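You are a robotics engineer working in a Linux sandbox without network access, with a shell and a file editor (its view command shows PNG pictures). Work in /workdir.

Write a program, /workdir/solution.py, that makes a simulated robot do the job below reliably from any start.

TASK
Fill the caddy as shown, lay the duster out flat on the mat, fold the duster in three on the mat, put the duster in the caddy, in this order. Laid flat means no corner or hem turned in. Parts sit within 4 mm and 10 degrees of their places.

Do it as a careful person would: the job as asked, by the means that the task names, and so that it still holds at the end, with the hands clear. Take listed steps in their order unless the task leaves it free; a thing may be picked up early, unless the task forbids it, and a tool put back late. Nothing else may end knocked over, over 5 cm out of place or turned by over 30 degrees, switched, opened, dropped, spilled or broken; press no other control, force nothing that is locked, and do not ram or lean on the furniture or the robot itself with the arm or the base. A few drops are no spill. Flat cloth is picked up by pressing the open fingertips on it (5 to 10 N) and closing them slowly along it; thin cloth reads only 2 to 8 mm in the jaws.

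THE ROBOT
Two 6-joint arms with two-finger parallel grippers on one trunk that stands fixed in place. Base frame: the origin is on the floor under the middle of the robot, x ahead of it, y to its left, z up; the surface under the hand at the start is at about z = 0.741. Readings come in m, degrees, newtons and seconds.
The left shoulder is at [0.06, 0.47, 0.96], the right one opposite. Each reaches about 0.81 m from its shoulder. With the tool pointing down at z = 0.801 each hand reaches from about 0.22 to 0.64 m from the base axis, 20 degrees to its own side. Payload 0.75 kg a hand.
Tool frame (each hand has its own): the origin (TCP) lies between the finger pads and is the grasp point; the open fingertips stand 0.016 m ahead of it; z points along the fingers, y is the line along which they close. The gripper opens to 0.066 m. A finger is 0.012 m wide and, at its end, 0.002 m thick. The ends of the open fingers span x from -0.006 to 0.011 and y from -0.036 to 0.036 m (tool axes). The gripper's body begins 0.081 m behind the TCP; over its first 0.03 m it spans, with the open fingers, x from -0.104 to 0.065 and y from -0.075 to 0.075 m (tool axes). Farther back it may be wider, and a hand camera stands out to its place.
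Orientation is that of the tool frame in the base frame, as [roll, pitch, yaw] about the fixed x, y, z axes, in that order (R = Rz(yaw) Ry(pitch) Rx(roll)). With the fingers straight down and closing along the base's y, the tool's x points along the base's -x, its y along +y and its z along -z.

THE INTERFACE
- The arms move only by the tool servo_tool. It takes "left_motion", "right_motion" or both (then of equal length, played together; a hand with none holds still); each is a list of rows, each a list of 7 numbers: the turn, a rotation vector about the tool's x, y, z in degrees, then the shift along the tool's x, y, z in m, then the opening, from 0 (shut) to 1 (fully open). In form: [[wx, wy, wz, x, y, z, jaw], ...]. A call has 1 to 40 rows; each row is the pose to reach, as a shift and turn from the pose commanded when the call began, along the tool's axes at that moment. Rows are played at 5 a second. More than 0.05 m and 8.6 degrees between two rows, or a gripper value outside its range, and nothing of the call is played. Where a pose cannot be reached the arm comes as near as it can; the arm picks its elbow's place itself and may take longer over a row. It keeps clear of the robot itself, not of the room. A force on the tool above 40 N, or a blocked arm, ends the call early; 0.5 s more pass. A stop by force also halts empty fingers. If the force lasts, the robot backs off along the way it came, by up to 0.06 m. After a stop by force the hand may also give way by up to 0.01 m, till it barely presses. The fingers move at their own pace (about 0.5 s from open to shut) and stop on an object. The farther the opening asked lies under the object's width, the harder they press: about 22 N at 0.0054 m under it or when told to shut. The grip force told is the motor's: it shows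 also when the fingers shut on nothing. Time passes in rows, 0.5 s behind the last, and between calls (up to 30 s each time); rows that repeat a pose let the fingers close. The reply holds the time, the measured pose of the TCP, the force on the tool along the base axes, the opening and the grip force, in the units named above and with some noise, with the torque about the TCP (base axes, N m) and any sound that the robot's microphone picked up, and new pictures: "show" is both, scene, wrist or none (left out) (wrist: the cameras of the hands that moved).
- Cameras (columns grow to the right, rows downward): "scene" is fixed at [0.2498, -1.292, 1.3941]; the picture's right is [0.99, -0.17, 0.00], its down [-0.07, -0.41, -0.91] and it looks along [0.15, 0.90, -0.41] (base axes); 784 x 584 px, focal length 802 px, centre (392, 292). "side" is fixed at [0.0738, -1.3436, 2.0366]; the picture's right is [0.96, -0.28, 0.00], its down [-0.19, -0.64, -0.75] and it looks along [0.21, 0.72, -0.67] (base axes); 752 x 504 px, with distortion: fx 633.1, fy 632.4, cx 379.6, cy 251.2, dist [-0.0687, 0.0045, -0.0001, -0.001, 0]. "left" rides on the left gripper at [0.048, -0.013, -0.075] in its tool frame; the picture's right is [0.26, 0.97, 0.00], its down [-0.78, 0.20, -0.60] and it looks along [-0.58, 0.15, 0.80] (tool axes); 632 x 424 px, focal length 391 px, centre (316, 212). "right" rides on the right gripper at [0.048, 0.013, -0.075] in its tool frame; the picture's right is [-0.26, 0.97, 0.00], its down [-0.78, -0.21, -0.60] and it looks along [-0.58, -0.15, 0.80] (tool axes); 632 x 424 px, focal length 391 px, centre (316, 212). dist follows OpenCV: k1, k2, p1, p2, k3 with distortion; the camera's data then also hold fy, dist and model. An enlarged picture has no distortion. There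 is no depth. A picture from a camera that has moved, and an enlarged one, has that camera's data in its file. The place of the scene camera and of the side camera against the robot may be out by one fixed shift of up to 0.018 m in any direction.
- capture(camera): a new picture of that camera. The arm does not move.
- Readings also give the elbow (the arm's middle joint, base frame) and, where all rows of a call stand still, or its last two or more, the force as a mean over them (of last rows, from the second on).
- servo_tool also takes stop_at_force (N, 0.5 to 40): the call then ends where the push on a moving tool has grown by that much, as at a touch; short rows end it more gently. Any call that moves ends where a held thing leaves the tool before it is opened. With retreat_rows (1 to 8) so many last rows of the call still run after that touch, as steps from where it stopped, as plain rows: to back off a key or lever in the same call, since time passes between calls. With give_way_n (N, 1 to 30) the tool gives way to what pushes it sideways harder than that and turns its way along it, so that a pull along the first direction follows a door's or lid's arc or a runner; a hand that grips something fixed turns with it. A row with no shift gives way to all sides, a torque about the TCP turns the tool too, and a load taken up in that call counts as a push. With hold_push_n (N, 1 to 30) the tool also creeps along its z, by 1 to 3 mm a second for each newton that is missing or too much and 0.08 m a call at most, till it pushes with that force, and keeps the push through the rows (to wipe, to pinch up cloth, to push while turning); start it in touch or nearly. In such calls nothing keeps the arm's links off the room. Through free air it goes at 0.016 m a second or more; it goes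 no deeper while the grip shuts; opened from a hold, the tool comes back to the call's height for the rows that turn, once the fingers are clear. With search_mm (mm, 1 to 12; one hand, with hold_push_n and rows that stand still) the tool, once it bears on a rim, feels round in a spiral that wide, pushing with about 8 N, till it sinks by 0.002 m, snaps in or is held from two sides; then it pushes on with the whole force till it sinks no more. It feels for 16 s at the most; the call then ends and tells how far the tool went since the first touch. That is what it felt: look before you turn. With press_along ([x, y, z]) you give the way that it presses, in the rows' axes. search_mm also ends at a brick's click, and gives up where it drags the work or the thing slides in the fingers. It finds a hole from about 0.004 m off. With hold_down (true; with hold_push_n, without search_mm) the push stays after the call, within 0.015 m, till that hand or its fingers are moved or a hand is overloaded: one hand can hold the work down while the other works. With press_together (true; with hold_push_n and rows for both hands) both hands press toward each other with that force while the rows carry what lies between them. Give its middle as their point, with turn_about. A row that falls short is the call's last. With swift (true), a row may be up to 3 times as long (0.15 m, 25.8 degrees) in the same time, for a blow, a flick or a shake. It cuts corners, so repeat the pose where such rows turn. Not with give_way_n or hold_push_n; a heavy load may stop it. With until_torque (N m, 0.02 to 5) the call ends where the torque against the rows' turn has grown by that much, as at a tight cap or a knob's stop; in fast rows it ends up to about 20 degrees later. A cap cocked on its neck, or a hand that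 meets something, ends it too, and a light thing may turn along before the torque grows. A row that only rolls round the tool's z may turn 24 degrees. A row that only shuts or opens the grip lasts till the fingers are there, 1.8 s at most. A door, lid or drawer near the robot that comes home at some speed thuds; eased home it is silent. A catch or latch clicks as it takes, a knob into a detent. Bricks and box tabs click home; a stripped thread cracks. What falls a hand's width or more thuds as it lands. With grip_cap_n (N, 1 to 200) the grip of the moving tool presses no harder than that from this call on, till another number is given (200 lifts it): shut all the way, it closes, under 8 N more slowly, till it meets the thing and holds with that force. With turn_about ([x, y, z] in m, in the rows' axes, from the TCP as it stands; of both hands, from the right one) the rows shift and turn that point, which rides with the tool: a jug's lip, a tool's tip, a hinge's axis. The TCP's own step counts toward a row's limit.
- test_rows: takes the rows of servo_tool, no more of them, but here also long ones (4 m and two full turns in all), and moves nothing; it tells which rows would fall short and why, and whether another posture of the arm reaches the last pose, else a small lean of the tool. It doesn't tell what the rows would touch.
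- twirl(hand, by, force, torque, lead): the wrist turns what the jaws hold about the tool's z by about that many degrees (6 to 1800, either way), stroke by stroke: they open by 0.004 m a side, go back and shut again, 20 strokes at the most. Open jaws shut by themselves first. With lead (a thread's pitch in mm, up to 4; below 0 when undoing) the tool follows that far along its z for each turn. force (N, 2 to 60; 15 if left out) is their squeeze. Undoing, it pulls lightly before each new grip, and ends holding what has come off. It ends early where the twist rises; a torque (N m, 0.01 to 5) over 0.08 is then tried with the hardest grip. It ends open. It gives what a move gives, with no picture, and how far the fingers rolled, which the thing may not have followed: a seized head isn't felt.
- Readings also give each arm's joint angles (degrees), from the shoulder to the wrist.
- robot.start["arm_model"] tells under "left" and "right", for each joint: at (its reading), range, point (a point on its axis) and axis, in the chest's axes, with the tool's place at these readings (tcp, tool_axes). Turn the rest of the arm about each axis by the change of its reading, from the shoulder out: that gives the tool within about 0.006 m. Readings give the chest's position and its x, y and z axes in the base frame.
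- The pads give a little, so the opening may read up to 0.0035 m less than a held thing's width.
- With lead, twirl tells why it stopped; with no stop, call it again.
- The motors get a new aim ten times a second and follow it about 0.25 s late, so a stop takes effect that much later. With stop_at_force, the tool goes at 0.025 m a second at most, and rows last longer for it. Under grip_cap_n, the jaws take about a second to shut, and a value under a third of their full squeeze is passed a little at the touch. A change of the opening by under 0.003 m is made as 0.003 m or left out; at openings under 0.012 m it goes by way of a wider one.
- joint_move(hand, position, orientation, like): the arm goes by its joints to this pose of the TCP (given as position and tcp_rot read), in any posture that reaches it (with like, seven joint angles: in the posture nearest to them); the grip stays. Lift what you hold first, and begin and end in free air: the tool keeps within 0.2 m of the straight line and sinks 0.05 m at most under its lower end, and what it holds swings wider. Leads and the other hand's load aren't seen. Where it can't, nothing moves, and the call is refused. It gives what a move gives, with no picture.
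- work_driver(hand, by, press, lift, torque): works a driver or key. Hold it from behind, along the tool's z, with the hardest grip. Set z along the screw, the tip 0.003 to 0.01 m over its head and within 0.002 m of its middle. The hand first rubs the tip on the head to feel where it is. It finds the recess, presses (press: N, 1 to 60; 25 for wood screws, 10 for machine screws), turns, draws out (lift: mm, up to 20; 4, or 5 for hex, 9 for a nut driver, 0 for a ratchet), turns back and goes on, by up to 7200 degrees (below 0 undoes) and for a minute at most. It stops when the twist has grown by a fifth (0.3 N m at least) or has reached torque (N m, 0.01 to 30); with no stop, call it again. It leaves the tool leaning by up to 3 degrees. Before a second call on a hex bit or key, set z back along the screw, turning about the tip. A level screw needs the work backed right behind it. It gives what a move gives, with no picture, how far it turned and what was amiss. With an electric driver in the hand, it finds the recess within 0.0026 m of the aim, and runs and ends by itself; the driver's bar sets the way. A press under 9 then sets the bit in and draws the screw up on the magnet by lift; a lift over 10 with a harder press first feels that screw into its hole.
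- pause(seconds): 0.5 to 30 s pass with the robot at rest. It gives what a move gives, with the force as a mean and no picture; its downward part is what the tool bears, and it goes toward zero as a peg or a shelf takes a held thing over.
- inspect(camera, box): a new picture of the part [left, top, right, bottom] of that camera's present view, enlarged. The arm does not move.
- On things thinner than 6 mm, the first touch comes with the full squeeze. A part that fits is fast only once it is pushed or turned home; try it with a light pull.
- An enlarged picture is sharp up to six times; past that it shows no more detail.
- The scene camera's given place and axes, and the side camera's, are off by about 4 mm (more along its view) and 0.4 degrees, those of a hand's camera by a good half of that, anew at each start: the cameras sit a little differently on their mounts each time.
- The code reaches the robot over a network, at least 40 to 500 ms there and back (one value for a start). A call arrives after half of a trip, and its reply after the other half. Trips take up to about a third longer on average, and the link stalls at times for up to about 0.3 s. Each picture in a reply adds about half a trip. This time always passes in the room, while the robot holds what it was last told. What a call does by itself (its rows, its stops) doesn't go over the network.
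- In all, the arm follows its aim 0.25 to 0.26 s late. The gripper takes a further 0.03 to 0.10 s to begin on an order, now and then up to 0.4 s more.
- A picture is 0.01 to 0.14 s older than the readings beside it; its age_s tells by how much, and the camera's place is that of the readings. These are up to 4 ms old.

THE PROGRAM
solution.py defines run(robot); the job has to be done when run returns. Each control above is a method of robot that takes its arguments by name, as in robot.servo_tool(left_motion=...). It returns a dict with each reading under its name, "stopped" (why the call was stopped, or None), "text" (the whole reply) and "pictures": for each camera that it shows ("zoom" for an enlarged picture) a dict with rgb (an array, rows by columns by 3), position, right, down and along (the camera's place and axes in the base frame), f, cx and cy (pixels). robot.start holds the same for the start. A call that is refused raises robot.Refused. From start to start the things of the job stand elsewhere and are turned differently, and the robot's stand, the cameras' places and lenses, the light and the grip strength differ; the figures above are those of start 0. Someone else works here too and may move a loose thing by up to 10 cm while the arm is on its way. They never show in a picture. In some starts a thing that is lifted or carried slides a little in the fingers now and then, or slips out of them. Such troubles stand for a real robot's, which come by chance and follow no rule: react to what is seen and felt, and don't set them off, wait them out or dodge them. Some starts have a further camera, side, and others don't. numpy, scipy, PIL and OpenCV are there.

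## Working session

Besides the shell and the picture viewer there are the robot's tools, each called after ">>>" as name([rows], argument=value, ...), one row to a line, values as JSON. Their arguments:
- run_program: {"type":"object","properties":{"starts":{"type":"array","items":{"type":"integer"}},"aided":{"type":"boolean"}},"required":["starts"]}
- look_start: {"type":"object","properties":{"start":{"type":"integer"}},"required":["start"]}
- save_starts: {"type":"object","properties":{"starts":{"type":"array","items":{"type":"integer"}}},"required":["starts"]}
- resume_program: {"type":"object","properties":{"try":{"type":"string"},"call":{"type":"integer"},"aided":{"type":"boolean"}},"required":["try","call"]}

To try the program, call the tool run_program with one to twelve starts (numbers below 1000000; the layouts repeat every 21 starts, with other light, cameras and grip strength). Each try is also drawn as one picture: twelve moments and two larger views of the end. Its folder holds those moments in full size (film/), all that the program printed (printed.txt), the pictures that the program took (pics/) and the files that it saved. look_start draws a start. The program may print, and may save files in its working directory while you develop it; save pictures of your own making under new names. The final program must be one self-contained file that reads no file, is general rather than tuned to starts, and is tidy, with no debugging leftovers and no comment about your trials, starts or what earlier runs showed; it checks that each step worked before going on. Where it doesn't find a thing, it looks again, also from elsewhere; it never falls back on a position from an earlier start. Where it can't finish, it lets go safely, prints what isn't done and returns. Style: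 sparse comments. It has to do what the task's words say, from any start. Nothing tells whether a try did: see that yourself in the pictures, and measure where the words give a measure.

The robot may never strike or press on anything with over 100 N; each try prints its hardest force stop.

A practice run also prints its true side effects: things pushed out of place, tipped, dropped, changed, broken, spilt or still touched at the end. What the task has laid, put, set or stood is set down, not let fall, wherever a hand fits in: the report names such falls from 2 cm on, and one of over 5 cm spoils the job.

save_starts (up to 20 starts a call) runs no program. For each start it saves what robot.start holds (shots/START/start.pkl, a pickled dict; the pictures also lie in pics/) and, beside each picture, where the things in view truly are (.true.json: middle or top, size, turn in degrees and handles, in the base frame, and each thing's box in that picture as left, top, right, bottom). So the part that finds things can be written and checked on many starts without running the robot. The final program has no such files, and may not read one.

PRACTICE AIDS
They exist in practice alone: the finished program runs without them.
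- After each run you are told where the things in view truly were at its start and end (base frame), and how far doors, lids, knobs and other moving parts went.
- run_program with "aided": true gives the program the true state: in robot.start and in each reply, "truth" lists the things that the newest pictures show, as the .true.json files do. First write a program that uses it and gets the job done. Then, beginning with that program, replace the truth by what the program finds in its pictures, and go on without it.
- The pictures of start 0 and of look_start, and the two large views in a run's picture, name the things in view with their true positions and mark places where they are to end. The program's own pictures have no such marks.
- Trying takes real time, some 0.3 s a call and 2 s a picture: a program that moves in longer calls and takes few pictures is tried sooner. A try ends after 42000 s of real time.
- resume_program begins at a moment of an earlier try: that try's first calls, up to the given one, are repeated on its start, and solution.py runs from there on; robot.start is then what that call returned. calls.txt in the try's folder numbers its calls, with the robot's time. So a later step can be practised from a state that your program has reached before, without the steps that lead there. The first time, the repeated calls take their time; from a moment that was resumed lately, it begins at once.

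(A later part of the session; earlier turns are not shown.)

```bash
cd /workdir && cat src/d_parts.py
```

```text
PAD = np.array([0.0035, 0.0, 0.006])
GRIP = 0.030
SOCKET_DEPTH = 0.016
ENTRY = 0.0065
LIKELY = 0.22


class Mishap(Failed):
    """A step went wrong, and is worth another try."""


def park(arm):
    return at([0.27, 0.36 * arm.side], 0.96), tool(0), 1.0


def go(rig, arm, *stops, **options):
    """Move one hand, and the other out of its way."""
    other = rig.arms[arm is rig.left]
    path = arm.path(*stops, **options)
    if min(room(row, other.aim) for row in path) < 0.05:
        rig.move(other, park(other))
    rig.play({arm: path})


def viewpoint(arm, centre, half, z, beside):
    """The pose from which a hand sees a whole patch past its fingers, as near and as steeply as can be."""
    centre = np.asarray(centre, float)[:2]
    points = grid((0, 0), (1, 1), 0.5, 0).reshape(-1, 3) * at(half, 0) + at(centre, z)
    lens, margins = arm.lens
    home = bearing(arm.shoulder[:2] - centre)
    options = []
    for way, back, height in product((home, 180 + wrap(home - 180) / 2, 180), np.arange(0.05, 0.4, 0.05), np.arange(0.26, 0.5, 0.05)):
        eye = at(centre + back * heading(way), z + height)
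        tilt = np.degrees(np.arctan2(back, height))
        for facing, lean in product(way + 180 - arm.side * np.arange(-10, 31, 10), tilt - np.arange(15, 46, 6)):
            p, R = eye_pose(arm, eye, facing, lean)
            if 0.25 < arm.stretch(p, R) < 0.555 and p[0] > 0.2 and beside(p):
                local = (points - eye) @ R @ arm.eye[1] @ turn(arm.mount[:3])
                pixels = local[:, :2] / local[:, 2:] * lens.f + lens.centre
                margin = (values(margins, pixels) - np.abs(pixels - pixels.clip(0, margins.shape[::-1])).sum(1)).min()
                options.append((min(margin, 10) - 0.15 * tilt - 10 * height, (p, R, 1.0)))
    for _, pose in sorted(options, key=lambda option: -option[0]):
        if arm.within_limits(*pose[:2]):
            say('view', arm.name, round(_, 1))  #D
            return pose
    raise Mishap(f"the {arm.name} hand cannot look there")


def gaze(rig, patches, z=MAT_TOP):
    """Look at {arm: (centre, half)}; two hands keep to their sides, and one with nothing to see stands back."""
    middle = np.mean([centre[1] for centre, _ in patches.values()])
    poses = {arm: park(arm) for arm in rig.arms}
    for arm, patch in patches.items():
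        poses[arm] = viewpoint(arm, *patch, z, lambda p: len(patches) == 1 or (p[1] - middle) * arm.side > 0.14)
    paths = {arm: arm.path(pose, speed=0.22, rest=1) for arm, pose in poses.items()}
    for arm, other in (rig.arms, rig.arms[::-1]):
        if len(paths) == 2 and min(room(row, other.aim) for row in paths[arm]) < 0.02:
            rig.play({other: paths.pop(other)})
    rig.play(paths)
    return [Sight(rig.look(arm.name)) for arm in patches]


class Hold:
    """How a hand holds an upright part: the lean of the tool, and the part's foot and yaw from it."""

    def __init__(self, arm, part, lean, twist):
        self.arm, self.part, self.lean, self.twist = arm, part, lean, twist
        self.width = 2 * part.half[0 if twist % 180 else 1]
        self.offset = tool(0, lean) @ PAD - GRIP * UP

    def pose(self, foot, facing, tilt=(0, 0)):
        """The tool's pose; the part's top may lean by `tilt` degrees along and across the facing."""
        axes = turn(np.radians(facing) * UP) @ turn(np.radians([-tilt[1], tilt[0], 0]))
        return np.asarray(foot)[:3] - axes @ self.offset, axes @ tool(0, self.lean)

    def frame(self):
        p, R = self.arm.pose
        return p, R @ tool(0, self.lean).T

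    def place(self):
        p, axes = self.frame()
        return np.r_[p + axes @ self.offset, bearing(axes[:, 0]) + self.twist]

    def measure(self, place):
        origin, axes = self.frame()
        self.offset[[0, 2]] = (axes.T @ (place[:3] - origin))[[0, 2]]

    def jaw(self, spare):
        return min(1.0, (self.width + 2 * spare) / OPENING)

    @property
    def firm(self):
        return abs(self.arm.gap - self.width) < 0.005

    def check(self):
        if not self.firm:
            raise Mishap(f"the {self.part.name} is not in the hand")


class Probe:
    """Feels a held part into its socket: the elbow rests, the shoulder only sinks, and the light joints steer."""

    def __init__(self, rig, hold, socket, facing):
        self.rig, self.hold, self.arm, self.socket, self.facing = rig, hold, hold.arm, socket, facing
        self.axes = turn(np.radians(facing) * UP)
        self.bank = -np.degrees(np.arcsin(0.055 + 0.0018 / hold.part.half[0]))
        rig.move(self.arm, *(hold.pose(socket + self.axes @ [0, ENTRY + y, z], facing, (0, self.bank))
                             for y, z in ((0.009, 0.032), (0.004, 0.015))), speed=0.05, spin=25)
        hold.check()
        self.told = self.arm.inverse(*self.arm.told, self.arm.q)
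        sag, friction = self.arm.drag(self.arm.q)
        self.friction = friction * self.arm.play[:, 1]
        self.bias = sag + self.arm.play[:, 0]
        self.usual = self.lag = self.bias[1] + self.friction[1]
        self.log = []  #D

    @property
    def foot(self):
        return self.axes.T @ (self.hold.place()[:3] - self.socket)

    def joints(self, foot, bank):
        """The joints that put the foot there with the elbow as it is; the part may pitch a little."""
        arm, foot = self.arm, self.socket + self.axes @ foot
        p, R = self.hold.pose(foot, self.facing, (0, bank))
        q, free, weight = arm.q.copy(), [0, 1, 3, 4, 5], np.repeat([1.0, 0.02], 3)
        for _ in range(4):
            p1, R1, axes, points = arm.chain(q + arm.offset)
            tip = p1 + R1 @ R.T @ (foot - p)
            J = np.vstack([np.cross(axes, tip - points).T, axes.T])[:, free]
            q[free] += np.linalg.lstsq(weight[:, None] * J, weight * np.r_[foot - tip, turn_of(R @ R1.T)], rcond=None)[0]
        return q

    def step(self, spots, lead, share=0.5, bank=None):
        """Steer the foot through the spots with the shoulder `lead` degrees ahead; returns the share of that by which it sank."""
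        arm, bank = self.arm, self.bank if bank is None else bank
        height, drop = self.foot[2], np.radians(lead) * norm((self.socket - arm.shoulder)[:2])
        aim, slip, rows = arm.aim_q, arm.slip, []
        for t, spot in zip(np.arange(1, len(spots) + 1) / len(spots), spots):
            q = self.joints(at(spot, height - t * share * drop), self.bank + t * (bank - self.bank))
            slip = np.clip(slip + 3.0 * (q - aim) / self.friction, -1, 1)
            slip[1:3] = 1, arm.slip[2]
            aim, told = q, q + self.bias + slip * self.friction
            told[1:3] = max(self.told[1], q[1] + self.lag + np.radians(lead) * (1 - share)), self.told[2]
            self.told = told
            rows.append((arm.forward(told), arm.jaw, q, slip))
        if not self.rig.send(self.rig.subdivide({arm: rows})):
            raise Mishap(f"the {self.hold.part.name} was stopped on its way in")
        self.hold.check()
        self.bank = bank
        arm.aim_q = np.r_[aim[0], arm.q[1:3], aim[3:]]
        self.log.append('%s%.0f(%.1f,%.1f,%.1f|%.0f)' % ('dsf'[(len(spots) > 3) + 2 * (share == 1)], -bank, *self.foot * 1e3, arm.force[2]))  #D
        return (height - self.foot[2]) / drop

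    def touch(self):
        """Lower the part till its low edge is in the socket or on the rim; returns the height of the rim."""
        blocked = 0
        for _ in range(14):
            high = self.foot[2] > 0.007
            sank = self.step([(0, ENTRY)], *((0.5, 1.0) if high else (0.35,)))
            if high:
                self.lag = np.clip(self.told[1] - self.arm.q[1], self.usual - 0.009, self.usual + 0.009)
                self.bias += (self.arm.aim_q - self.arm.q) * (self.foot[2] > 0.004)
            blocked = blocked + 1 if sank < 0.4 else 0
            if blocked > 2 * high or self.foot[2] < -0.0025:
                break
        return max(self.foot[2], -0.002)

    def engage(self, rim):
        """Slide the low edge against the socket's far wall, which centres the part; returns whether it then sank."""
        spot = np.array([0, ENTRY])
        for end in np.array([[0, -3.5], [1.5, -5], [-1.5, -5], [3, -6.5], [-3, -6.5]]) / 1000:
            back = np.array([end[0], ENTRY])
            self.step(np.vstack([np.linspace(spot, back, 5)[1:] if end[0] else [back], np.linspace(back, end, 6)[1:]]), 0.35)
            spot = end
            for _ in range(3):
                sank = self.step([end], 0.4)
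                if rim - self.foot[2] > (0.002 if sank < 0.3 else 0.003):
                    return True
                if sank < 0.3:
                    break
        return False

    def sink(self, rim):
        """Stand the part upright and press it down, wiggling where it sticks; returns how deep it got."""
        spot, wiggles = self.foot[:2] - [0, 0.0005], [0.0015, 0.0025]
        for _ in range(12):
            upright = self.bank == 0
            if self.step([spot] * (2 - upright), 0.6, bank=min(self.bank + 5.5, 0)) < 0.3 and upright:
                if rim - self.foot[2] > 0.0125 or not wiggles:
                    break
                radius = wiggles.pop(0)
                self.step([spot + radius * heading(a) for a in range(90, 451, 45)] + [spot], 0.5, 0.0)
            if rim - self.foot[2] > SOCKET_DEPTH + 0.001:
                break
        return rim - self.foot[2]

    def seat(self):
        rim = self.touch()
        depth = self.sink(rim) if self.engage(rim) else 0.0
        self.rig.look('right'); say('TRY', self.hold.part.name[:6], self.hold.lean, 'IN' if depth > 0.010 else 'OUT', round(depth * 1e3, 1), ' '.join(self.log), true_error(self.hold.part, self.hold.place(), np.zeros(3))[4:])  #D
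        return depth > 0.010


class Kit:
    """Brings the parts to their sockets: the left hand stands each on the mat, the right takes it from there."""

    def __init__(self, rig, mat, seen):
        self.rig, self.mat = rig, mat
        self.relay = np.array([max(mat[0] - MAT_HALF[0] + 0.04, 0.33), 0.0])
        self.places, self.seated, self.caddy, self.hold = {}, [], None, None
        for arm in rig.arms:
            clear = np.uint8(Sight(seen[arm][0]).free)
            arm.lens = seen[arm][0], cv2.distanceTransform(clear, cv2.DIST_L2, 3) - cv2.distanceTransform(1 - clear, cv2.DIST_L2, 3)
        sights = [Sight(view) for view in seen[rig.left]]
        for part in PARTS:
            self.note(part, sights, mat[:2] + [-0.04, 0.25], (0.22, 0.36))
        self.note_caddy([Sight(view) for view in seen[rig.right]], mat[:2] + [0, -0.37], (0.12, 0.15))

    def floor(self, xy):
        return MAT_TOP if (np.abs((xy[:2] - self.mat[:2]) @ planar(self.mat[2])) < MAT_HALF).all() else BENCH

    def note(self, part, sights, centre, half):
        fit, place = part.find(sights, centre, half, self.floor(centre))
        if fit > LIKELY:
            place[2] = self.floor(place)
            fit, self.places[part] = refine(part.scorer(sights), place, [(0.002, 0.0003, 0 if part.round else 1.5, 0.5)])
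        else:
            self.places.pop(part, None)
        say('note', part.name, round(fit, 2), self.places.get(part), true_error(part, self.places.get(part), self.mat))  #D
        return part in self.places

    def note_caddy(self, sights, centre, half):
        fit, place = find_caddy(sights, centre, half)
        say('caddy', round(fit, 2), place, self.caddy)  #D
        if fit > 0.45:
            self.caddy = place
        return fit > 0.45

    def socket(self, part):
        return placed(at(part.socket, 0), self.caddy)

    def seek(self, part):
        left, right = self.rig.arms
        for arm, dx, dy in ((left, -0.10, 0.38), (left, -0.08, 0.15), (right, -0.08, -0.08), (left, 0.04, 0.3)):
            centre = self.mat[:2] + [dx, dy]
            if self.note(part, gaze(self.rig, {arm: (centre, (0.12, 0.14))}), centre, (0.17, 0.2)):
                return
        raise Failed(f"the {part.name} was not found")

    def clearance(self, hold, place, facing):
        """The space between the opened fingers and the other parts."""
        spaces = [0.02]
        for other, spot in self.places.items():
            if other is not hold.part:
                along, across = np.abs((spot - place)[:2] @ planar(facing))
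                rise = max(other.height - GRIP + 0.011, 0)
                span = hold.jaw(0.007) * OPENING / 2 + 0.003 + 0.42 * rise
                spaces.append(np.hypot(max(along - 0.008 - 0.22 * rise, 0), max(across - span, 0)) - other.half.max())
        return min(spaces)

    def plan(self, arm, part, goal, goal_facing):
        """The best hold and facing with which to take the part to the goal."""
        place, options = self.places[part], []
        radial = arm.facing(place)
        if part.round:
            ways = [(radial + swing, 0) for swing in range(-90, 91, 15)]
        else:
            ways = [(place[3] - twist, twist) for twist in ((0, 90, 180, 270) if arm is self.rig.left else (90, 270))]
        for facing, twist in ways:
            reach = lambda foot: [foot[:3] + (GRIP + rise) * UP for rise in (-0.03, 0.07)]
            leans = [arm.lean_for(reach(place), facing), arm.lean_for(reach(goal), goal_facing)]
            if None not in leans:
                hold = Hold(arm, part, max(leans), twist)
                cost = abs(wrap(facing - radial)) / 90 + hold.lean / 20 - 150 * min(self.clearance(hold, place, facing), 0.012)
                options.append((cost, hold, facing))
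        return min(options, key=lambda option: option[0])[1:] if options else None

    def take(self, arm, part, goal, goal_facing):
        rig, above = self.rig, part.height - GRIP + 0.022
        plan = self.plan(arm, part, goal, goal_facing)
        if plan is None:
            raise Failed(f"the {part.name} is out of reach")
        hold, facing = plan
        place = self.places[part]
        back = 0.025 + 0.0018 * hold.lean
        go(rig, arm, hold.pose(at(place[:2] - back * heading(facing), place[2] + 0.085), facing) + (1.0,), rest=1)
        for close in (False, True, True, True):
            if not self.note(part, [Sight(rig.look(arm.name))], place[:2], (0.03, 0.03)):
                raise Mishap(f"the {part.name} is not where it was")
            moved, place = norm((self.places[part] - place)[:2]), self.places[part]
            if not part.round:
                facing += wrap(place[3] - hold.twist - facing, 180)
            if close and moved < 0.004:
                break
            rig.move(arm, hold.pose(place[:3] + above * UP, facing) + (1.0,), speed=0.1)
            rig.settle(arm, within=0.002, tries=1)
        p, R = hold.pose(place, facing)
        rig.move(arm, (p + above * UP, R, hold.jaw(0.007)), (p, R), speed=0.07)
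        rig.settle(arm, within=0.0012)
        show(arm, 'grasp')  #D
        rig.play({arm: arm.path((None, None, hold.jaw(0.001)), (None, None, 0.0), rows=2)}, touch=True)
        show(arm, 'shut')  #D
        hold.check()
        self.hold = hold
        del self.places[part]
        hold.measure(place)
        if arm is rig.right:
            fit, place = refine(part.scorer([Sight(rig.look(arm.name))]), hold.place(), [(0.004, 0.0004, 0, 1)])
            say('offset', hold.lean, round(facing), hold.offset * 1e3, 'fit', round(fit, 2), ((place - hold.place())[:2] @ planar(facing) * 1e3).round(1), true_error(part, place, self.mat))  #D
            if fit > 0.25:
                hold.measure(place)
        return hold, facing

    def carry(self, hold, *stops, speed=0.15):
        arm = hold.arm
        go(self.rig, arm, *(hold.pose(foot, facing) for foot, facing in stops), speed=speed)
        show(arm, 'carried')  #D
        hold.check()

    def let_go(self, hold, rise=0.075):
        arm, self.hold = hold.arm, None
        self.rig.play({arm: arm.path((None, None, hold.jaw(0.006)), rows=1, rest=2)}, touch=True)
        self.rig.move(arm, (arm.aim[0] + 0.02 * UP,), speed=0.05)
        self.rig.move(arm, (arm.aim[0] + (rise - 0.02) * UP,))

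    def set_down(self, hold, facing, end, height):
        """Carry the part at this height to where either hand can take it, and stand it on the mat."""
        arm, goal = hold.arm, at(self.relay, MAT_TOP)
        self.carry(hold, (at(hold.place(), height), facing), speed=0.1)
        self.carry(hold, (at(goal, height), end), (goal + 0.008 * UP, end))
        self.rig.play({arm: arm.path(hold.pose(goal, end), speed=0.03)}, push={arm: 4})
        show(arm, 'down')  #D
        hold.check()
        self.places[hold.part] = np.r_[hold.place()[:2], MAT_TOP, end + hold.twist]
        self.let_go(hold)

    def hand_over(self, part):
        arm, goal = self.rig.left, at(self.relay, MAT_TOP)
        hold, facing = self.take(arm, part, goal, arm.facing(goal))
        way = np.linspace(hold.place()[:2], goal[:2], 30)
        near = [other.height for other, spot in self.places.items() if np.linalg.norm(way - spot[:2], axis=1).min() < 0.075]
        # The block is left with its length across the right hand's way.
        end = arm.facing(goal) + (not part.round) * wrap(self.rig.right.facing(goal) + 90 - hold.twist - arm.facing(goal), 180)
        self.set_down(hold, facing, end, BENCH + 0.015 + max(near + [0.012]))

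    def seat_of(self, part):
        return np.r_[self.socket(part) - SOCKET_DEPTH * UP, self.caddy[3] + 90]

    def caddy_sight(self, hold):
        sight = Sight(self.rig.look("right"))
        sight.hide(placed(hold.part.solid, hold.place()))
        return sight

    def beside(self, hold, rise=0.022):
        """The place next to the socket from which the held part does not hide it."""
        return placed(at(hold.part.socket + [-0.008 - 0.0007 * hold.lean, 0.022 + hold.part.half[0]], rise), self.caddy), self.caddy[3]

    def aim_at_socket(self, hold):
        """Fit the caddy anew from close by; if it seems to have moved, look for it from higher up first."""
        for least in (0.45, 0.25):
            sight = self.caddy_sight(hold)
            for part in self.seated:
                sight.hide(placed(np.maximum(part.solid, [-1, -1, SOCKET_DEPTH]), self.seat_of(part)))
            fit, place = refine(caddy_scorer([sight]), self.caddy, [(0.008, 0.001, 1.5, 0.5), (0.001, 0.0002, 0.4, 0.1)])
            say('local caddy', round(fit, 2), ((place - self.caddy) * [1e3, 1e3, 1e3, 1]).round(1), true_error(hold.part, hold.place(), self.mat))  #D
            if fit > least:
                self.caddy = place
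                return
            self.carry(hold, self.beside(hold, 0.13))
            fit, place = find_caddy([self.caddy_sight(hold)], self.caddy[:2], (0.1, 0.1))
            say('wide caddy', round(fit, 2), ((place - self.caddy) * [1e3, 1e3, 1e3, 1]).round(1))  #D
            if fit > 0.4:
                self.caddy = place
            self.carry(hold, self.beside(hold, 0.13), self.beside(hold))
        raise Mishap("the caddy is not where it was")

    def insert(self, part):
        rig, arm = self.rig, self.rig.right
        hold, facing = self.take(arm, part, self.socket(part), self.caddy[3])
        beside, end = self.beside(hold)
        self.carry(hold, (at(hold.place(), beside[2]), facing), speed=0.1)
        for attempt in range(2 + EXTRA):
            beside, end = self.beside(hold)
            self.carry(hold, (beside + 0.02 * at(heading(end + 90), 0), end), (beside, end))
            self.aim_at_socket(hold)
            if Probe(rig, hold, self.socket(part) + injected(self, attempt), self.caddy[3]).seat() and attempt >= EXTRA:
                break
            self.carry(hold, (at(hold.place(), CADDY_TOP + 0.028), end), speed=0.06)
        else:
            raise Mishap(f"the {part.name} did not go in")
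        self.let_go(hold)
        self.seated.append(part)
        rig.move(arm, (arm.aim[0] - 0.025 * at(heading(end), 0),))
        fit, place = refine(part.scorer([Sight(rig.look("right"))], SOCKET_DEPTH), self.seat_of(part), [(0.012, 0.001, 0, 1), (0.001, 0.0003, 0, 1)])
        say('after', round(fit, 2), ((place - self.seat_of(part)) * 1e3).round(1)[:2], true_error(part, self.seat_of(part), self.mat))  #D

    def recover(self):
        """Set down what is still held, and raise the open hands."""
        hold = self.hold
        if hold and hold.firm:
            facing = hold.place()[3] - hold.twist
            self.set_down(hold, facing, hold.arm.facing(self.relay), max(CADDY_TOP + 0.028, hold.place()[2]))
        self.hold = None
        for arm in self.rig.arms:
            self.rig.move(arm, (None, None, max(arm.jaw, min(1.0, (arm.gap + 0.012) / OPENING))), rest=2)
            self.rig.move(arm, (at(arm.aim[0], max(arm.aim[0][2], 0.88)),))

    def fill(self):
        for part in PARTS:
            for attempt in range(5):
                try:
                    if attempt:
                        self.recover()
                    if part not in self.places:
                        self.seek(part)
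                    if norm(self.places[part][:2] - self.rig.right.shoulder[:2]) > 0.62:
                        self.hand_over(part)
                    self.insert(part)
                    break
                except Mishap as mishap:
                    print(mishap)
                    say('MISHAP', mishap)  #D
            else:
                raise Failed(f"the {part.name} is not in the caddy")
```

```bash
cd /workdir && cat src/e_cloth.py; cat exp/harness.py exp/parts1.py exp/e14.py
```

```text
SIDE = 0.28
CLOTH = MAT_TOP + 0.002
SCOOP, BITE = 0.036, 0.027
INSET = BITE / np.sqrt(2)
TWIST = 0.004


class Outline:
    """The duster as it shows from above."""

    def __init__(self, sights, centre, half, z=CLOTH + 0.002, materials=("duster", "tan")):
        step = 0.001
        points = grid(centre, half, step, z)
        share = sum(sight.view.sample(sight.share(*materials) * sight.free, points) for sight in sights)
        free = sum(sight.view.sample(sight.free, points) for sight in sights)
        mask = ndimage.binary_fill_holes(largest(tidy(share > 0.4 * np.maximum(free, 1), 5, 3)))
        self.area = mask.sum() * step ** 2
        if self.area < 0.001:
            raise Mishap("the duster is not where it was")
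        contour = max(cv2.findContours(np.uint8(mask), cv2.RETR_EXTERNAL, cv2.CHAIN_APPROX_NONE)[0], key=len)[:, 0]
        rim = ndimage.gaussian_filter1d(points[contour[:, 1], contour[:, 0], :2], 1.0, axis=0, mode="wrap")
        way = np.r_[0, np.cumsum(np.linalg.norm(np.diff(rim, axis=0), axis=1))]
        self.rim = np.stack([np.interp(np.arange(0, way[-1], step), way, rim[:, k]) for k in (0, 1)], 1)
        free[[0, -1]] = free[:, [0, -1]] = 0
        self.true = values(ndimage.minimum_filter(free, 7), (self.rim - points[0, 0, :2])[:, ::-1] / step) > 0.5
        self.centre = points[mask][:, :2].mean(0)

    def corners(self, arm=30, widest=128):
        """The sharp tips of the outline, each with the way in along its middle."""
        before, after = (unit(np.roll(self.rim, k, 0) - self.rim) for k in (arm, -arm))
        convex = np.sign(cv2.contourArea(np.float32(self.rim), True)) * (after[:, 0] * before[:, 1] - after[:, 1] * before[:, 0]) > 0
        angle = np.where(convex, np.degrees(np.arccos(np.clip((before * after).sum(1), -1, 1))), 180)
        tips = (angle == ndimage.minimum_filter1d(angle, 41, mode="wrap")) & (angle < widest)
        tips &= ndimage.minimum_filter1d(self.true, 21, mode="wrap")
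        return [(self.rim[i], unit(before[i] + after[i])) for i in np.flatnonzero(tips)]

    def corner(self, way):
        """The tip that lies farthest that way."""
        corners = [corner for corner in self.corners() if corner[1] @ unit(way) < -0.3]
        if not corners:
            raise Mishap("no corner of the duster shows")
        return max(corners, key=lambda corner: corner[0] @ way)

    def box(self):
        """Middle, length, width and the way along the smallest rectangle round it."""
        centre, size, angle = cv2.minAreaRect(np.float32(self.rim))
        return np.array(centre), max(size), min(size), heading(angle + 90 * (size[1] > size[0]))


def with_tips_at(tip, R, jaw=None):
    return tip + 0.0053 * abs(R[2, 0]) * UP - R @ TIP, R, jaw


def tips_of(arm):
    p, R = arm.aim
    return p + R @ TIP - 0.0053 * abs(R[2, 0]) * UP


def posture(R):
    """The tool's facing, and its lean as a vector."""
    tilt = np.cross(-UP, R[:, 2])
    lean = np.arcsin(min(1, norm(tilt)))
    return bearing(-(turn(-unit(tilt) * lean) @ R)[:2, 0]), np.degrees(lean) * unit(R[:2, 2])


def leaning(facing, lean):
    return tool(facing, norm(lean), bearing(lean))


def level_tool(arm, spots, facing):
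    """The tool with both fingertips level, leaning no more than it must to reach the spots."""
    lean = arm.lean_for([at(spot, z) for spot in spots for z in (CLOTH, CLOTH + 0.04)], facing)
    if lean is None:
        raise Mishap(f"the duster is out of the {arm.name} hand's reach")
    return tool(facing, lean)


def best_facing(arm, spot, wanted):
    """The facing next to the wanted one, either way round, with which the hand gets at the spot."""
    radial = arm.facing(spot)
    wanted = radial + wrap(wanted - radial, 180)
    options = []
    for facing in np.linspace(wanted, radial, 7):
        lean = arm.lean_for([at(spot, CLOTH), at(spot, CLOTH + 0.04)], facing)
        if lean is not None:
            options.append((lean + 0.3 * abs(facing - wanted), facing))
    return min(options, default=(0, radial))[1]


class Duster:
    """Spreads the duster on the mat, folds it and lays it in the caddy."""

    def __init__(self, rig, kit):
        self.rig, self.kit, self.mat = rig, kit, kit.mat
        self.insets = {}
        self.near = self.mat[0] - MAT_HALF[0] + 0.02
        self.middle = np.array([self.near + SIDE / 2, max(0.0, self.mat[1] - 0.065)])

    def see(self, centre, half, arms=None):
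        """The outline about this place, each hand looking at its side of it."""
        arms = arms or self.rig.arms
        shift = np.array([0, half[1] / 3 * (len(arms) - 1)])
        outline = Outline(gaze(self.rig, {arm: (centre + arm.side * shift, half - shift) for arm in arms}), centre, (0.32, 0.32))
        say('see', round(outline.area / SIDE ** 2, 3), outline.true.mean().round(2), np.array(outline.box()[1:3]), [c[0].round(3) for c in outline.corners()]); duster()  #D
        return outline

    def press(self, poses, force):
        """Bring the fingertips down on the cloth; returns the pushes that give this force."""
        rig = self.rig
        rig.play({arm: arm.path((p + 0.035 * UP, R, jaw), (p + 0.015 * UP,), speed=0.1) for arm, (p, R, jaw) in poses.items()})
        rig.settle(*poses, within=0.002, tries=2)
        push = dict.fromkeys(poses, force)
        for _ in range(3):
            rig.play({arm: arm.path((pose[0],), speed=0.05) for arm, pose in poses.items()}, push=push)
            lack = {arm: force + 4 - arm.force[2] for arm in poses}
            if max(map(abs, lack.values())) < 3:
                break
            push = {arm: push[arm] + np.clip(lack[arm], -8, 8) for arm in poses}
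        return push

    def pinch(self, poses, force=10, sweep=np.zeros(3), spy=None):
        """Press, shut and lift a little; returns the hands that came up empty."""
        rig, push = self.rig, self.press(poses, force)
        if spy: spy('pressed')  #D
        paths = {}
        for arm in poses:
            (p, R), jaws = arm.aim, np.linspace(arm.jaw, 0.24, int(arm.jaw / (0.08 if sweep.any() else 0.16)))[1:]
            drift = OPENING / 2 * (sweep - abs(R[2, 1]) * UP)
            paths[arm] = [(p + (arm.jaw - max(jaw, 0.1)) * drift, R, jaw) for jaw in np.r_[jaws, 0, 0]]
        rig.play(paths, push=push)
        for _ in range(2):
            if rig.stopped or not all(arm.squeeze > 2 and arm.gap < 0.014 for arm in poses):
                rig.play({arm: [arm.aim + (0.0,)] for arm in poses}, push=push)
        if spy: spy('shut')  #D
        for _ in range(2):
            if rig.play({arm: arm.path((at(arm.aim[0], pose[0][2] + 0.012), None, 0.0), speed=0.03) for arm, pose in poses.items()}, touch=True):
                break
        say('pinch', [(arm.gap, arm.squeeze) for arm in poses])  #D
        return [arm for arm in poses if arm.gap < 0.0006]

    def take_corners(self, corners):
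        """Each hand looks at its corner from close by and scoops it up along the diagonal."""
        rig, corners = self.rig, dict(corners)

        def scoop(arm, bite, width):
            tip, inward = corners[arm]
            spot = tip + (bite - width / 2) * inward
            R = level_tool(arm, [spot], best_facing(arm, spot, bearing(inward) + 90))
            return with_tips_at(at(spot, CLOTH - 0.001), R, width / OPENING)

        for bite, width in ((BITE, SCOOP), (BITE + 0.005, SCOOP), (BITE + 0.012, SCOOP)):
            poses = {arm: scoop(arm, bite, width) for arm in corners}
            rig.play({arm: arm.path((p + R @ [0.035, 0, -0.085] + 0.02 * norm(R[:2, 2]) * UP, R, 1.0), rest=1) for arm, (p, R, _) in poses.items()})
            for arm, (tip, inward) in corners.items():
                outline = Outline([Sight(rig.look(arm.name))], tip, (0.09, 0.09))
                found = [corner for corner in outline.corners(20) if norm(corner[0] - tip) < 0.03 and corner[1] @ inward > 0.6]
                say('corner', tip, round(bearing(inward)), [((c[0] - tip).round(3), round(bearing(c[1]))) for c in found])  #D
                if not found:
                    raise Mishap("the duster's corner is not where it was")
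                tip, way = max(found, key=lambda corner: -corner[0] @ inward)
                corners[arm] = tip, unit(inward + way)
            empty = self.pinch({arm: scoop(arm, bite, width) for arm in corners})
            self.insets.update(dict.fromkeys(corners, bite / np.sqrt(2)))
            corners = {arm: corners[arm] for arm in empty}
            if not corners:
                return
            self.lift(empty, 0.02)
        raise Mishap("the duster's corner could not be picked up")

    def carry(self, ways, facings=None, step=0.022):
        """Lead the fingertips through these points, leaning outward where the reach calls for it."""
        ways = {arm: np.array([tips_of(arm)] + list(way)) for arm, way in ways.items()}
        legs = np.max([np.linalg.norm(np.diff(way, axis=0), axis=1) for way in ways.values()], 0)
        marks = np.r_[0, np.cumsum(np.maximum(np.ceil(legs / step), 1))]
        rows = np.arange(1, marks[-1] + 1)
        paths = {}
        for arm, way in ways.items():
            tips = np.stack([np.interp(rows, marks, way[:, k]) for k in range(3)], 1)
            facing, lean = posture(arm.aim[1])
            faces = facing + wrap((facings or {}).get(arm, facing) - facing) * rows / rows[-1]
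            leans = np.outer(1 - rows / rows[-1], lean)
            outward = np.array([heading(arm.facing(tip)) for tip in tips])
            extra = np.array([self.extra_lean(arm, *row) for row in zip(tips, faces, leans, outward)])
            extra = (extra - 4.0 * np.abs(rows[:, None] - rows)).max(1)
            paths[arm] = [with_tips_at(tip, leaning(*row), arm.jaw) for tip, *row in zip(tips, faces, leans + extra[:, None] * outward)]
        self.rig.play(paths)
        say('carried', [(arm.gap, arm.force.round(0)) for arm in ways])  #D
        if self.rig.stopped or min(arm.gap for arm in ways) < 0.0005:
            raise Mishap("the duster slipped")

    @staticmethod
    def extra_lean(arm, tip, facing, lean, outward):
        for extra in range(80):
            total = lean + extra * outward
            R = leaning(facing, total)
            if arm.stretch(tip - R @ TIP, R) <= EASY_REACH + (FULL_REACH - EASY_REACH) * min(norm(total) / 38, 1) ** 2:
                return extra
        raise Mishap(f"the {arm.name} hand cannot take the duster that far")

    def lift(self, arms, rise):
        self.rig.play({arm: arm.path((arm.aim[0] + rise * UP - 0.04 * at(arm.aim[1][:2, 2], 0),), speed=0.12) for arm in arms})

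    def put(self, slides, z=CLOTH, width=0.025, force=5):
        """Set the pinches down, and wipe them out as the fingers open."""
        spots = {arm: with_tips_at(at(tips_of(arm), z), arm.aim[1])[0] for arm in slides}
        push = dict.fromkeys(slides, force)
        self.rig.play({arm: arm.path((spot,), speed=0.06) for arm, spot in spots.items()}, push=push)
        self.rig.play({arm: [(spots[arm] + k / 6 * at(slide, 0), arm.aim[1], min(k / 3, 1) * width / OPENING) for k in range(1, 7)]
                       for arm, slide in slides.items()}, push=push)
        self.lift(slides, 0.06)

    def fetch(self, outline):
        """Draw the duster over to where both hands reach its near corners."""
        arm = self.rig.left
        self.take_corners({arm: outline.corner([-1, -1])})
        start, goal = tips_of(arm), at([0.41, self.middle[1] - 0.08], CLOTH + 0.012)
        self.carry({arm: [at([start[0] + 0.015, start[1] + 0.35 * (goal[1] - start[1])], goal[2]), goal]}, {arm: -55}, step=0.03)
        self.put({arm: 0.025 * heading(-125)})

    def hands(self, x, z, shift=0.0):
        return {arm: at([x + inset - INSET + arm.side * TWIST, self.middle[1] + shift + arm.side * (SIDE / 2 - inset - 0.002)], z)
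                for arm, inset in self.insets.items()}

    def lead(self, *stops, **options):
        """Both hands, a duster's width apart, go through these pairs of x and z."""
        stops = [self.hands(*stop) for stop in stops]
        self.carry({arm: [stop[arm] for stop in stops] for arm in self.rig.arms}, **options)

    def square_on(self):
        return {arm: posture(arm.aim[1])[0] + wrap(45 * arm.side - posture(arm.aim[1])[0], 180) for arm in self.rig.arms}

    def take_near_corners(self, outline):
        self.take_corners({arm: outline.corner([-1, arm.side]) for arm in self.rig.arms})

    def spread(self, outline):
        """Let the duster hang from its near corners, then lay it down toward the robot."""
        self.take_near_corners(outline)
        start, far, end = np.mean([tips_of(arm)[0] for arm in self.rig.arms]), min(self.near + 0.35, 0.69), self.near + INSET + 0.005
        self.lead((0.6 * start + 0.4 * far, 0.93), (far, CLOTH + 0.29), facings=self.square_on(), step=0.03)
        self.lead((far - 0.04, CLOTH + 0.245), (end + 0.08, CLOTH + 0.03), (end, CLOTH + 0.012), step=0.025)
        self.put({arm: 0.025 * unit([-1, arm.side]) for arm in self.rig.arms})

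    def fold(self, outline, V):
        """Pleat the duster: the far third stays, the middle one is laid out over it, the near one back over that."""
        third, low = SIDE / 3, CLOTH + 0.015
        self.take_near_corners(outline)
        snap(self.rig, 'pinched')  #D
        start = 0.275
        crease = start - INSET + 2 * third + 0.004
        top = 2 * third - INSET
        self.lead((start, low), facings=self.square_on(), step=0.015)
        snap(self.rig, 'pulled')  #D
        shift = V['shift']
        self.lead((start + 0.35 * top, CLOTH + 0.5 * top), (crease - 0.01, CLOTH + top - 0.01, shift), (crease + 0.03, CLOTH + top - 0.015, shift), step=0.02)
        self.lead((crease + third + 0.009, CLOTH + third - INSET + 0.008, shift), step=0.015)
        self.lead((crease + third - 0.03, CLOTH + third - INSET + 0.005, shift), (crease + INSET + 0.005, CLOTH + 0.02, shift), step=0.012)
        self.put({arm: 0.025 * unit([-1, arm.side]) for arm in self.rig.arms}, z=CLOTH + 0.002, force=3)

    def stow(self, outline, V):
        """Scoop up all three layers at the strip's end, let it hang, and lay it along the tray."""
        rig, arm = self.rig, self.rig.right
        edge, width, bank, force, sweep = V['scoop']
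        middle, _, _, along = outline.box()
        along = along * np.sign(along[1])
        offsets = outline.rim - middle
        end = (offsets @ along)[np.abs(offsets @ planar(90) @ along) < 0.012].min()
        spot = middle + (end + edge + width / 2) * along
        facing = bearing(along) - 90
        R = turn(np.radians(bank) * at(heading(facing), 0)) @ level_tool(arm, [spot], facing)
        pose = with_tips_at(at(spot, CLOTH - 0.001 + width / 2 * abs(R[2, 1])), R, width / OPENING)
        go(rig, arm, (pose[0] + R @ [0.035, 0, -0.085], R, 1.0), rest=1)
        close = Outline([Sight(rig.look(arm.name))], spot, (0.09, 0.09))
        offsets = close.rim - middle
        shift = (offsets @ along)[np.abs(offsets @ planar(90) @ along) < 0.012].min() - end
        say('end', middle + end * along, round(shift * 1e3, 1))  #D
        shift = np.clip(shift, -0.01, 0.01) * along
        spot, pose = spot + shift, (pose[0] + at(shift, 0),) + pose[1:]
        spy = lambda t: closeup(rig, at(spot, 0.765), t)  #D
        spy('before')  #D
        if self.pinch({arm: pose}, force, sweep * at(along, 0), spy):
            raise Mishap("the folded duster could not be picked up")
        rig.look("right")  #D
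        tray, way = placed(at(TRAY, 0), self.kit.caddy)[:2], heading(self.kit.caddy[3])
        bite = edge + width
        floor, hang = BENCH + 0.006, SIDE - bite + 0.01
        self.carry({arm: [at(spot + 0.015 * along, 0.80)]}, step=0.025)
        spy('raised')  #D
        self.carry({arm: [at(spot + 0.04 * along - [0.03, 0], 1.0), at(spot - [0.06, 0], 1.11)]}, step=0.025)
        closeup(rig, at(spot - [0.06, 0], 0.97), 'hung', 0.18)  #D
        self.carry({arm: [at(tray - 0.02 * way, 1.11), at(tray + 0.125 * way, floor + hang + 0.045)]}, {arm: bearing(way) - 90}, step=0.015)
        closeup(rig, at(tray + 0.1 * way, 0.9), 'above', 0.18)  #D
        near = bite - SIDE / 2 - 0.008
        self.carry({arm: [at(tray + 0.128 * way, floor + hang), at(tray + (near + 0.025) * way, floor + 0.04), at(tray + near * way, floor + 0.018)]},
                   step=0.015)
        closeup(rig, at(tray, 0.77), 'down', 0.18)  #D
        self.put({arm: -0.008 * way}, z=floor + 0.005, width=0.036, force=3)
        return tray
import re, pickle, time, os, sys, traceback
np.set_printoptions(precision=4, suppress=True, linewidth=170)
class Tap:
    def __init__(s, robot):
        s._r=robot; s.start=robot.start; s.Refused=robot.Refused; s.log=[]; s.t0=time.time(); s.last=robot.start; s.truth=robot.start.get('truth',[]); s.time=robot.start.get('time',0)
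        s.log.append(('start',{},s.strip(robot.start)))
    def strip(s,r):
        e={k:v for k,v in r.items() if k!='pictures'}
        e['pictures']={c:{a:b for a,b in p.items() if a!='rgb'} for c,p in r.get('pictures',{}).items()}; e['wall']=time.time()-s.t0
        return e
    def __getattr__(s,name):
        f=getattr(s._r,name)
        def call(**kw):
            r=f(**kw); s.log.append((name,kw,s.strip(r))); s.truth=r.get('truth',s.truth)
            if 'time' in r: s.last=r; s.time=r['time']
            if r.get('stopped'): say('STOPPED',r['stopped'][:150])
            return r
        return call
    @property
    def n(s): return len(s.log)-1
TAP=None
START=int((os.getcwd().split('start')[-1] or '0').split('_')[0]) if 'start' in os.getcwd() else 0
def truth(name,key=None):
    for t in TAP.truth:
        if t['name']==name and (key is None or key in t): return t
def say(*a):
    with open('notes.txt','a') as f: print(f'[{TAP.n} t={TAP.time:.0f}]',re.sub(r'\s+',' ',re.sub(r'np\.(float|int)(64|32)|array','',' '.join(map(str,a)))).replace('( ','(').replace('[ ','['),file=f)
def show(arm,t=''):
    p,R=arm.pose; a,A=arm.aim
    say(t,arm.name,'p',p,'err',((p-a)*1e3).round(1),np.degrees(turn_of(R@A.T)).round(1),'F',arm.force.round(1),'gap',arm.gap,arm.squeeze)
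def dump(obj,name):
    import io
    class P(pickle.Pickler):
        def persistent_id(s,o):
            if o is TAP: return 'robot'
            if isinstance(o,type) and o.__module__==__name__: return 'cls:'+o.__name__
            return None
        def reducer_override(s,o):
            if type(o).__module__==__name__ and not isinstance(o,type) and hasattr(o,'__dict__') and not callable(o):
                return (object.__new__,(type(o),),o.__dict__)
            return NotImplemented
    with open(f'ck_{name}_{TAP.n}.pkl','wb') as f: P(f).dump(obj)
    say('checkpoint',name)
def load(path):
    class U(pickle.Unpickler):
        def persistent_load(s,pid): return TAP if pid=='robot' else globals()[pid[4:]]
    return U(open(path,'rb')).load()
def run(robot):
    global TAP
    TAP=Tap(robot)
    try: main(TAP)
    except Exception: say('CRASH',traceback.format_exc()[-900:]); print('crash')
    finally:
        say('end'); pickle.dump(TAP.log,open('log.pkl','wb'))
TRUE_NAMES={'oil bottle':'small oil bottle','dark stick':'dark filler stick','pale stick':'pale filler stick','cork block':'cork rubbing block','beeswax tin':'beeswax tin'}
def true_error(part,place,mat):
    t=truth(TRUE_NAMES[part.name]); m=[x for x in TAP.start.get('truth',[]) if x['name']=='mat']
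    if t is None or place is None or not m: return ''
    return 'TRUE',((place[:2]-t['centre'][:2]-mat[:2]+m[0]['top'][:2])*1e3).round(),'z',round((place[2]-t['foot_top_z'][0])*1e3),t['foot_top_z'][0],'tilt',t['tilt'],'' if part.round else round(wrap(place[3]-t['yaw'],180),1)
EXTRA=1
def injected(kit,attempt):
    if attempt: return np.zeros(3)
    x,y=[(2.5,0),(-2.5,0),(0,2.5),(0,-2.5),(2,2),(-2,-2)][(START+len(kit.seated))%6]; say('inject',x,y)
    return at(planar(kit.caddy[3])@[x/1e3,y/1e3],0)
def closeup(rig,p,t='',half=0.06):
    v=rig.view('scene',rig.robot.start['pictures']['scene']); uv=v.project(p); r=half*v.f[0]/norm(p-v.c)*np.array([1.33,1])
    lim=np.array(v.rgb.shape[1::-1])-1; lo,hi=np.clip(uv-r,0,lim-20),np.clip(uv+r,20,lim)
    try: rig.look('scene',np.r_[lo,hi])
    except Exception as e: say('nozoom',e)
    duster(t)
def duster(t=''):
    d=truth('duster')
    if d: say(t,'duster',d['own_corners'],d['lies_open'],d['top_z'])
ZOOM=[None]
def snap(rig,t=''):
    rig.look('side' if 'side' in rig.fixed else 'scene',ZOOM[0]); duster(t)
def set_zoom(rig,mat):
    n='side' if 'side' in rig.fixed else 'scene'; v=rig.view(n,rig.robot.start['pictures'][n])
    uv=v.project([at(mat[:2]+[sx*0.22,sy],z) for sx in(-1,1) for sy in(-0.5,0.2) for z in(0.74,1.0)])
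    lo,hi=np.maximum(uv.min(0),0),np.minimum(uv.max(0),np.array(v.rgb.shape[1::-1])-1); ZOOM[0]=np.r_[lo,hi]
VAR={1:0,2:1,3:2,6:3,9:4,10:5,12:0,13:1,15:2,16:3,22:4,23:5}
def main(robot):
    k=VAR.get(START-63,0)
    V=dict(shift=[0,0,0,0.012,0.012,0.012][k],scoop=[(-0.005,0.045,5,12,1),(-0.005,0.06,4,14,0),(-0.005,0.035,6,12,1),(0.004,0.045,4,12,0),(0.004,0.04,4,12,1),(-0.004,0.045,5,12,1)][k])
    rig=Rig(robot); mat,seen=survey_bench(rig); kit=Kit(rig,mat,seen); D=Duster(rig,kit); dump((rig,kit),'survey'); L,R=rig.arms; set_zoom(rig,mat)
    say('gauge',mat[:2]-truth('mat')['top'][:2],V)
    kit.note_caddy(gaze(rig,{R:(kit.caddy[:2]+[0,0.03],(0.16,0.08))},0.78),kit.caddy[:2],(0.1,0.1))
    stage=0
    for k in range(5):
        try:
            if stage==0: D.fetch(D.see(mat[:2]+[0.08,0.3],(0.16,0.15),[L])); stage=1
            if stage==1: D.spread(D.see(D.middle+[0.01,0.05],(0.17,0.19))); stage=2
            o=D.see(D.middle,(0.16,0.165))
            if o.area<0.93*SIDE**2: D.spread(o); continue
            dump((rig,kit),'flat'); D.fold(o,V); break
        except Mishap as e:
            say('MISHAP',e); rig.play({a:a.path((None,None,1.0),(at(a.aim[0],max(a.aim[0][2],0.86)),)) for a in rig.arms})
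    o=D.see(np.array([0.49,D.middle[1]]),(0.08,0.165)); dump((rig,kit),'folded')
    tray=D.stow(o,V); Outline(gaze(rig,{R:(tray,(0.17,0.08))}),tray,(0.2,0.12)); duster('end')
```

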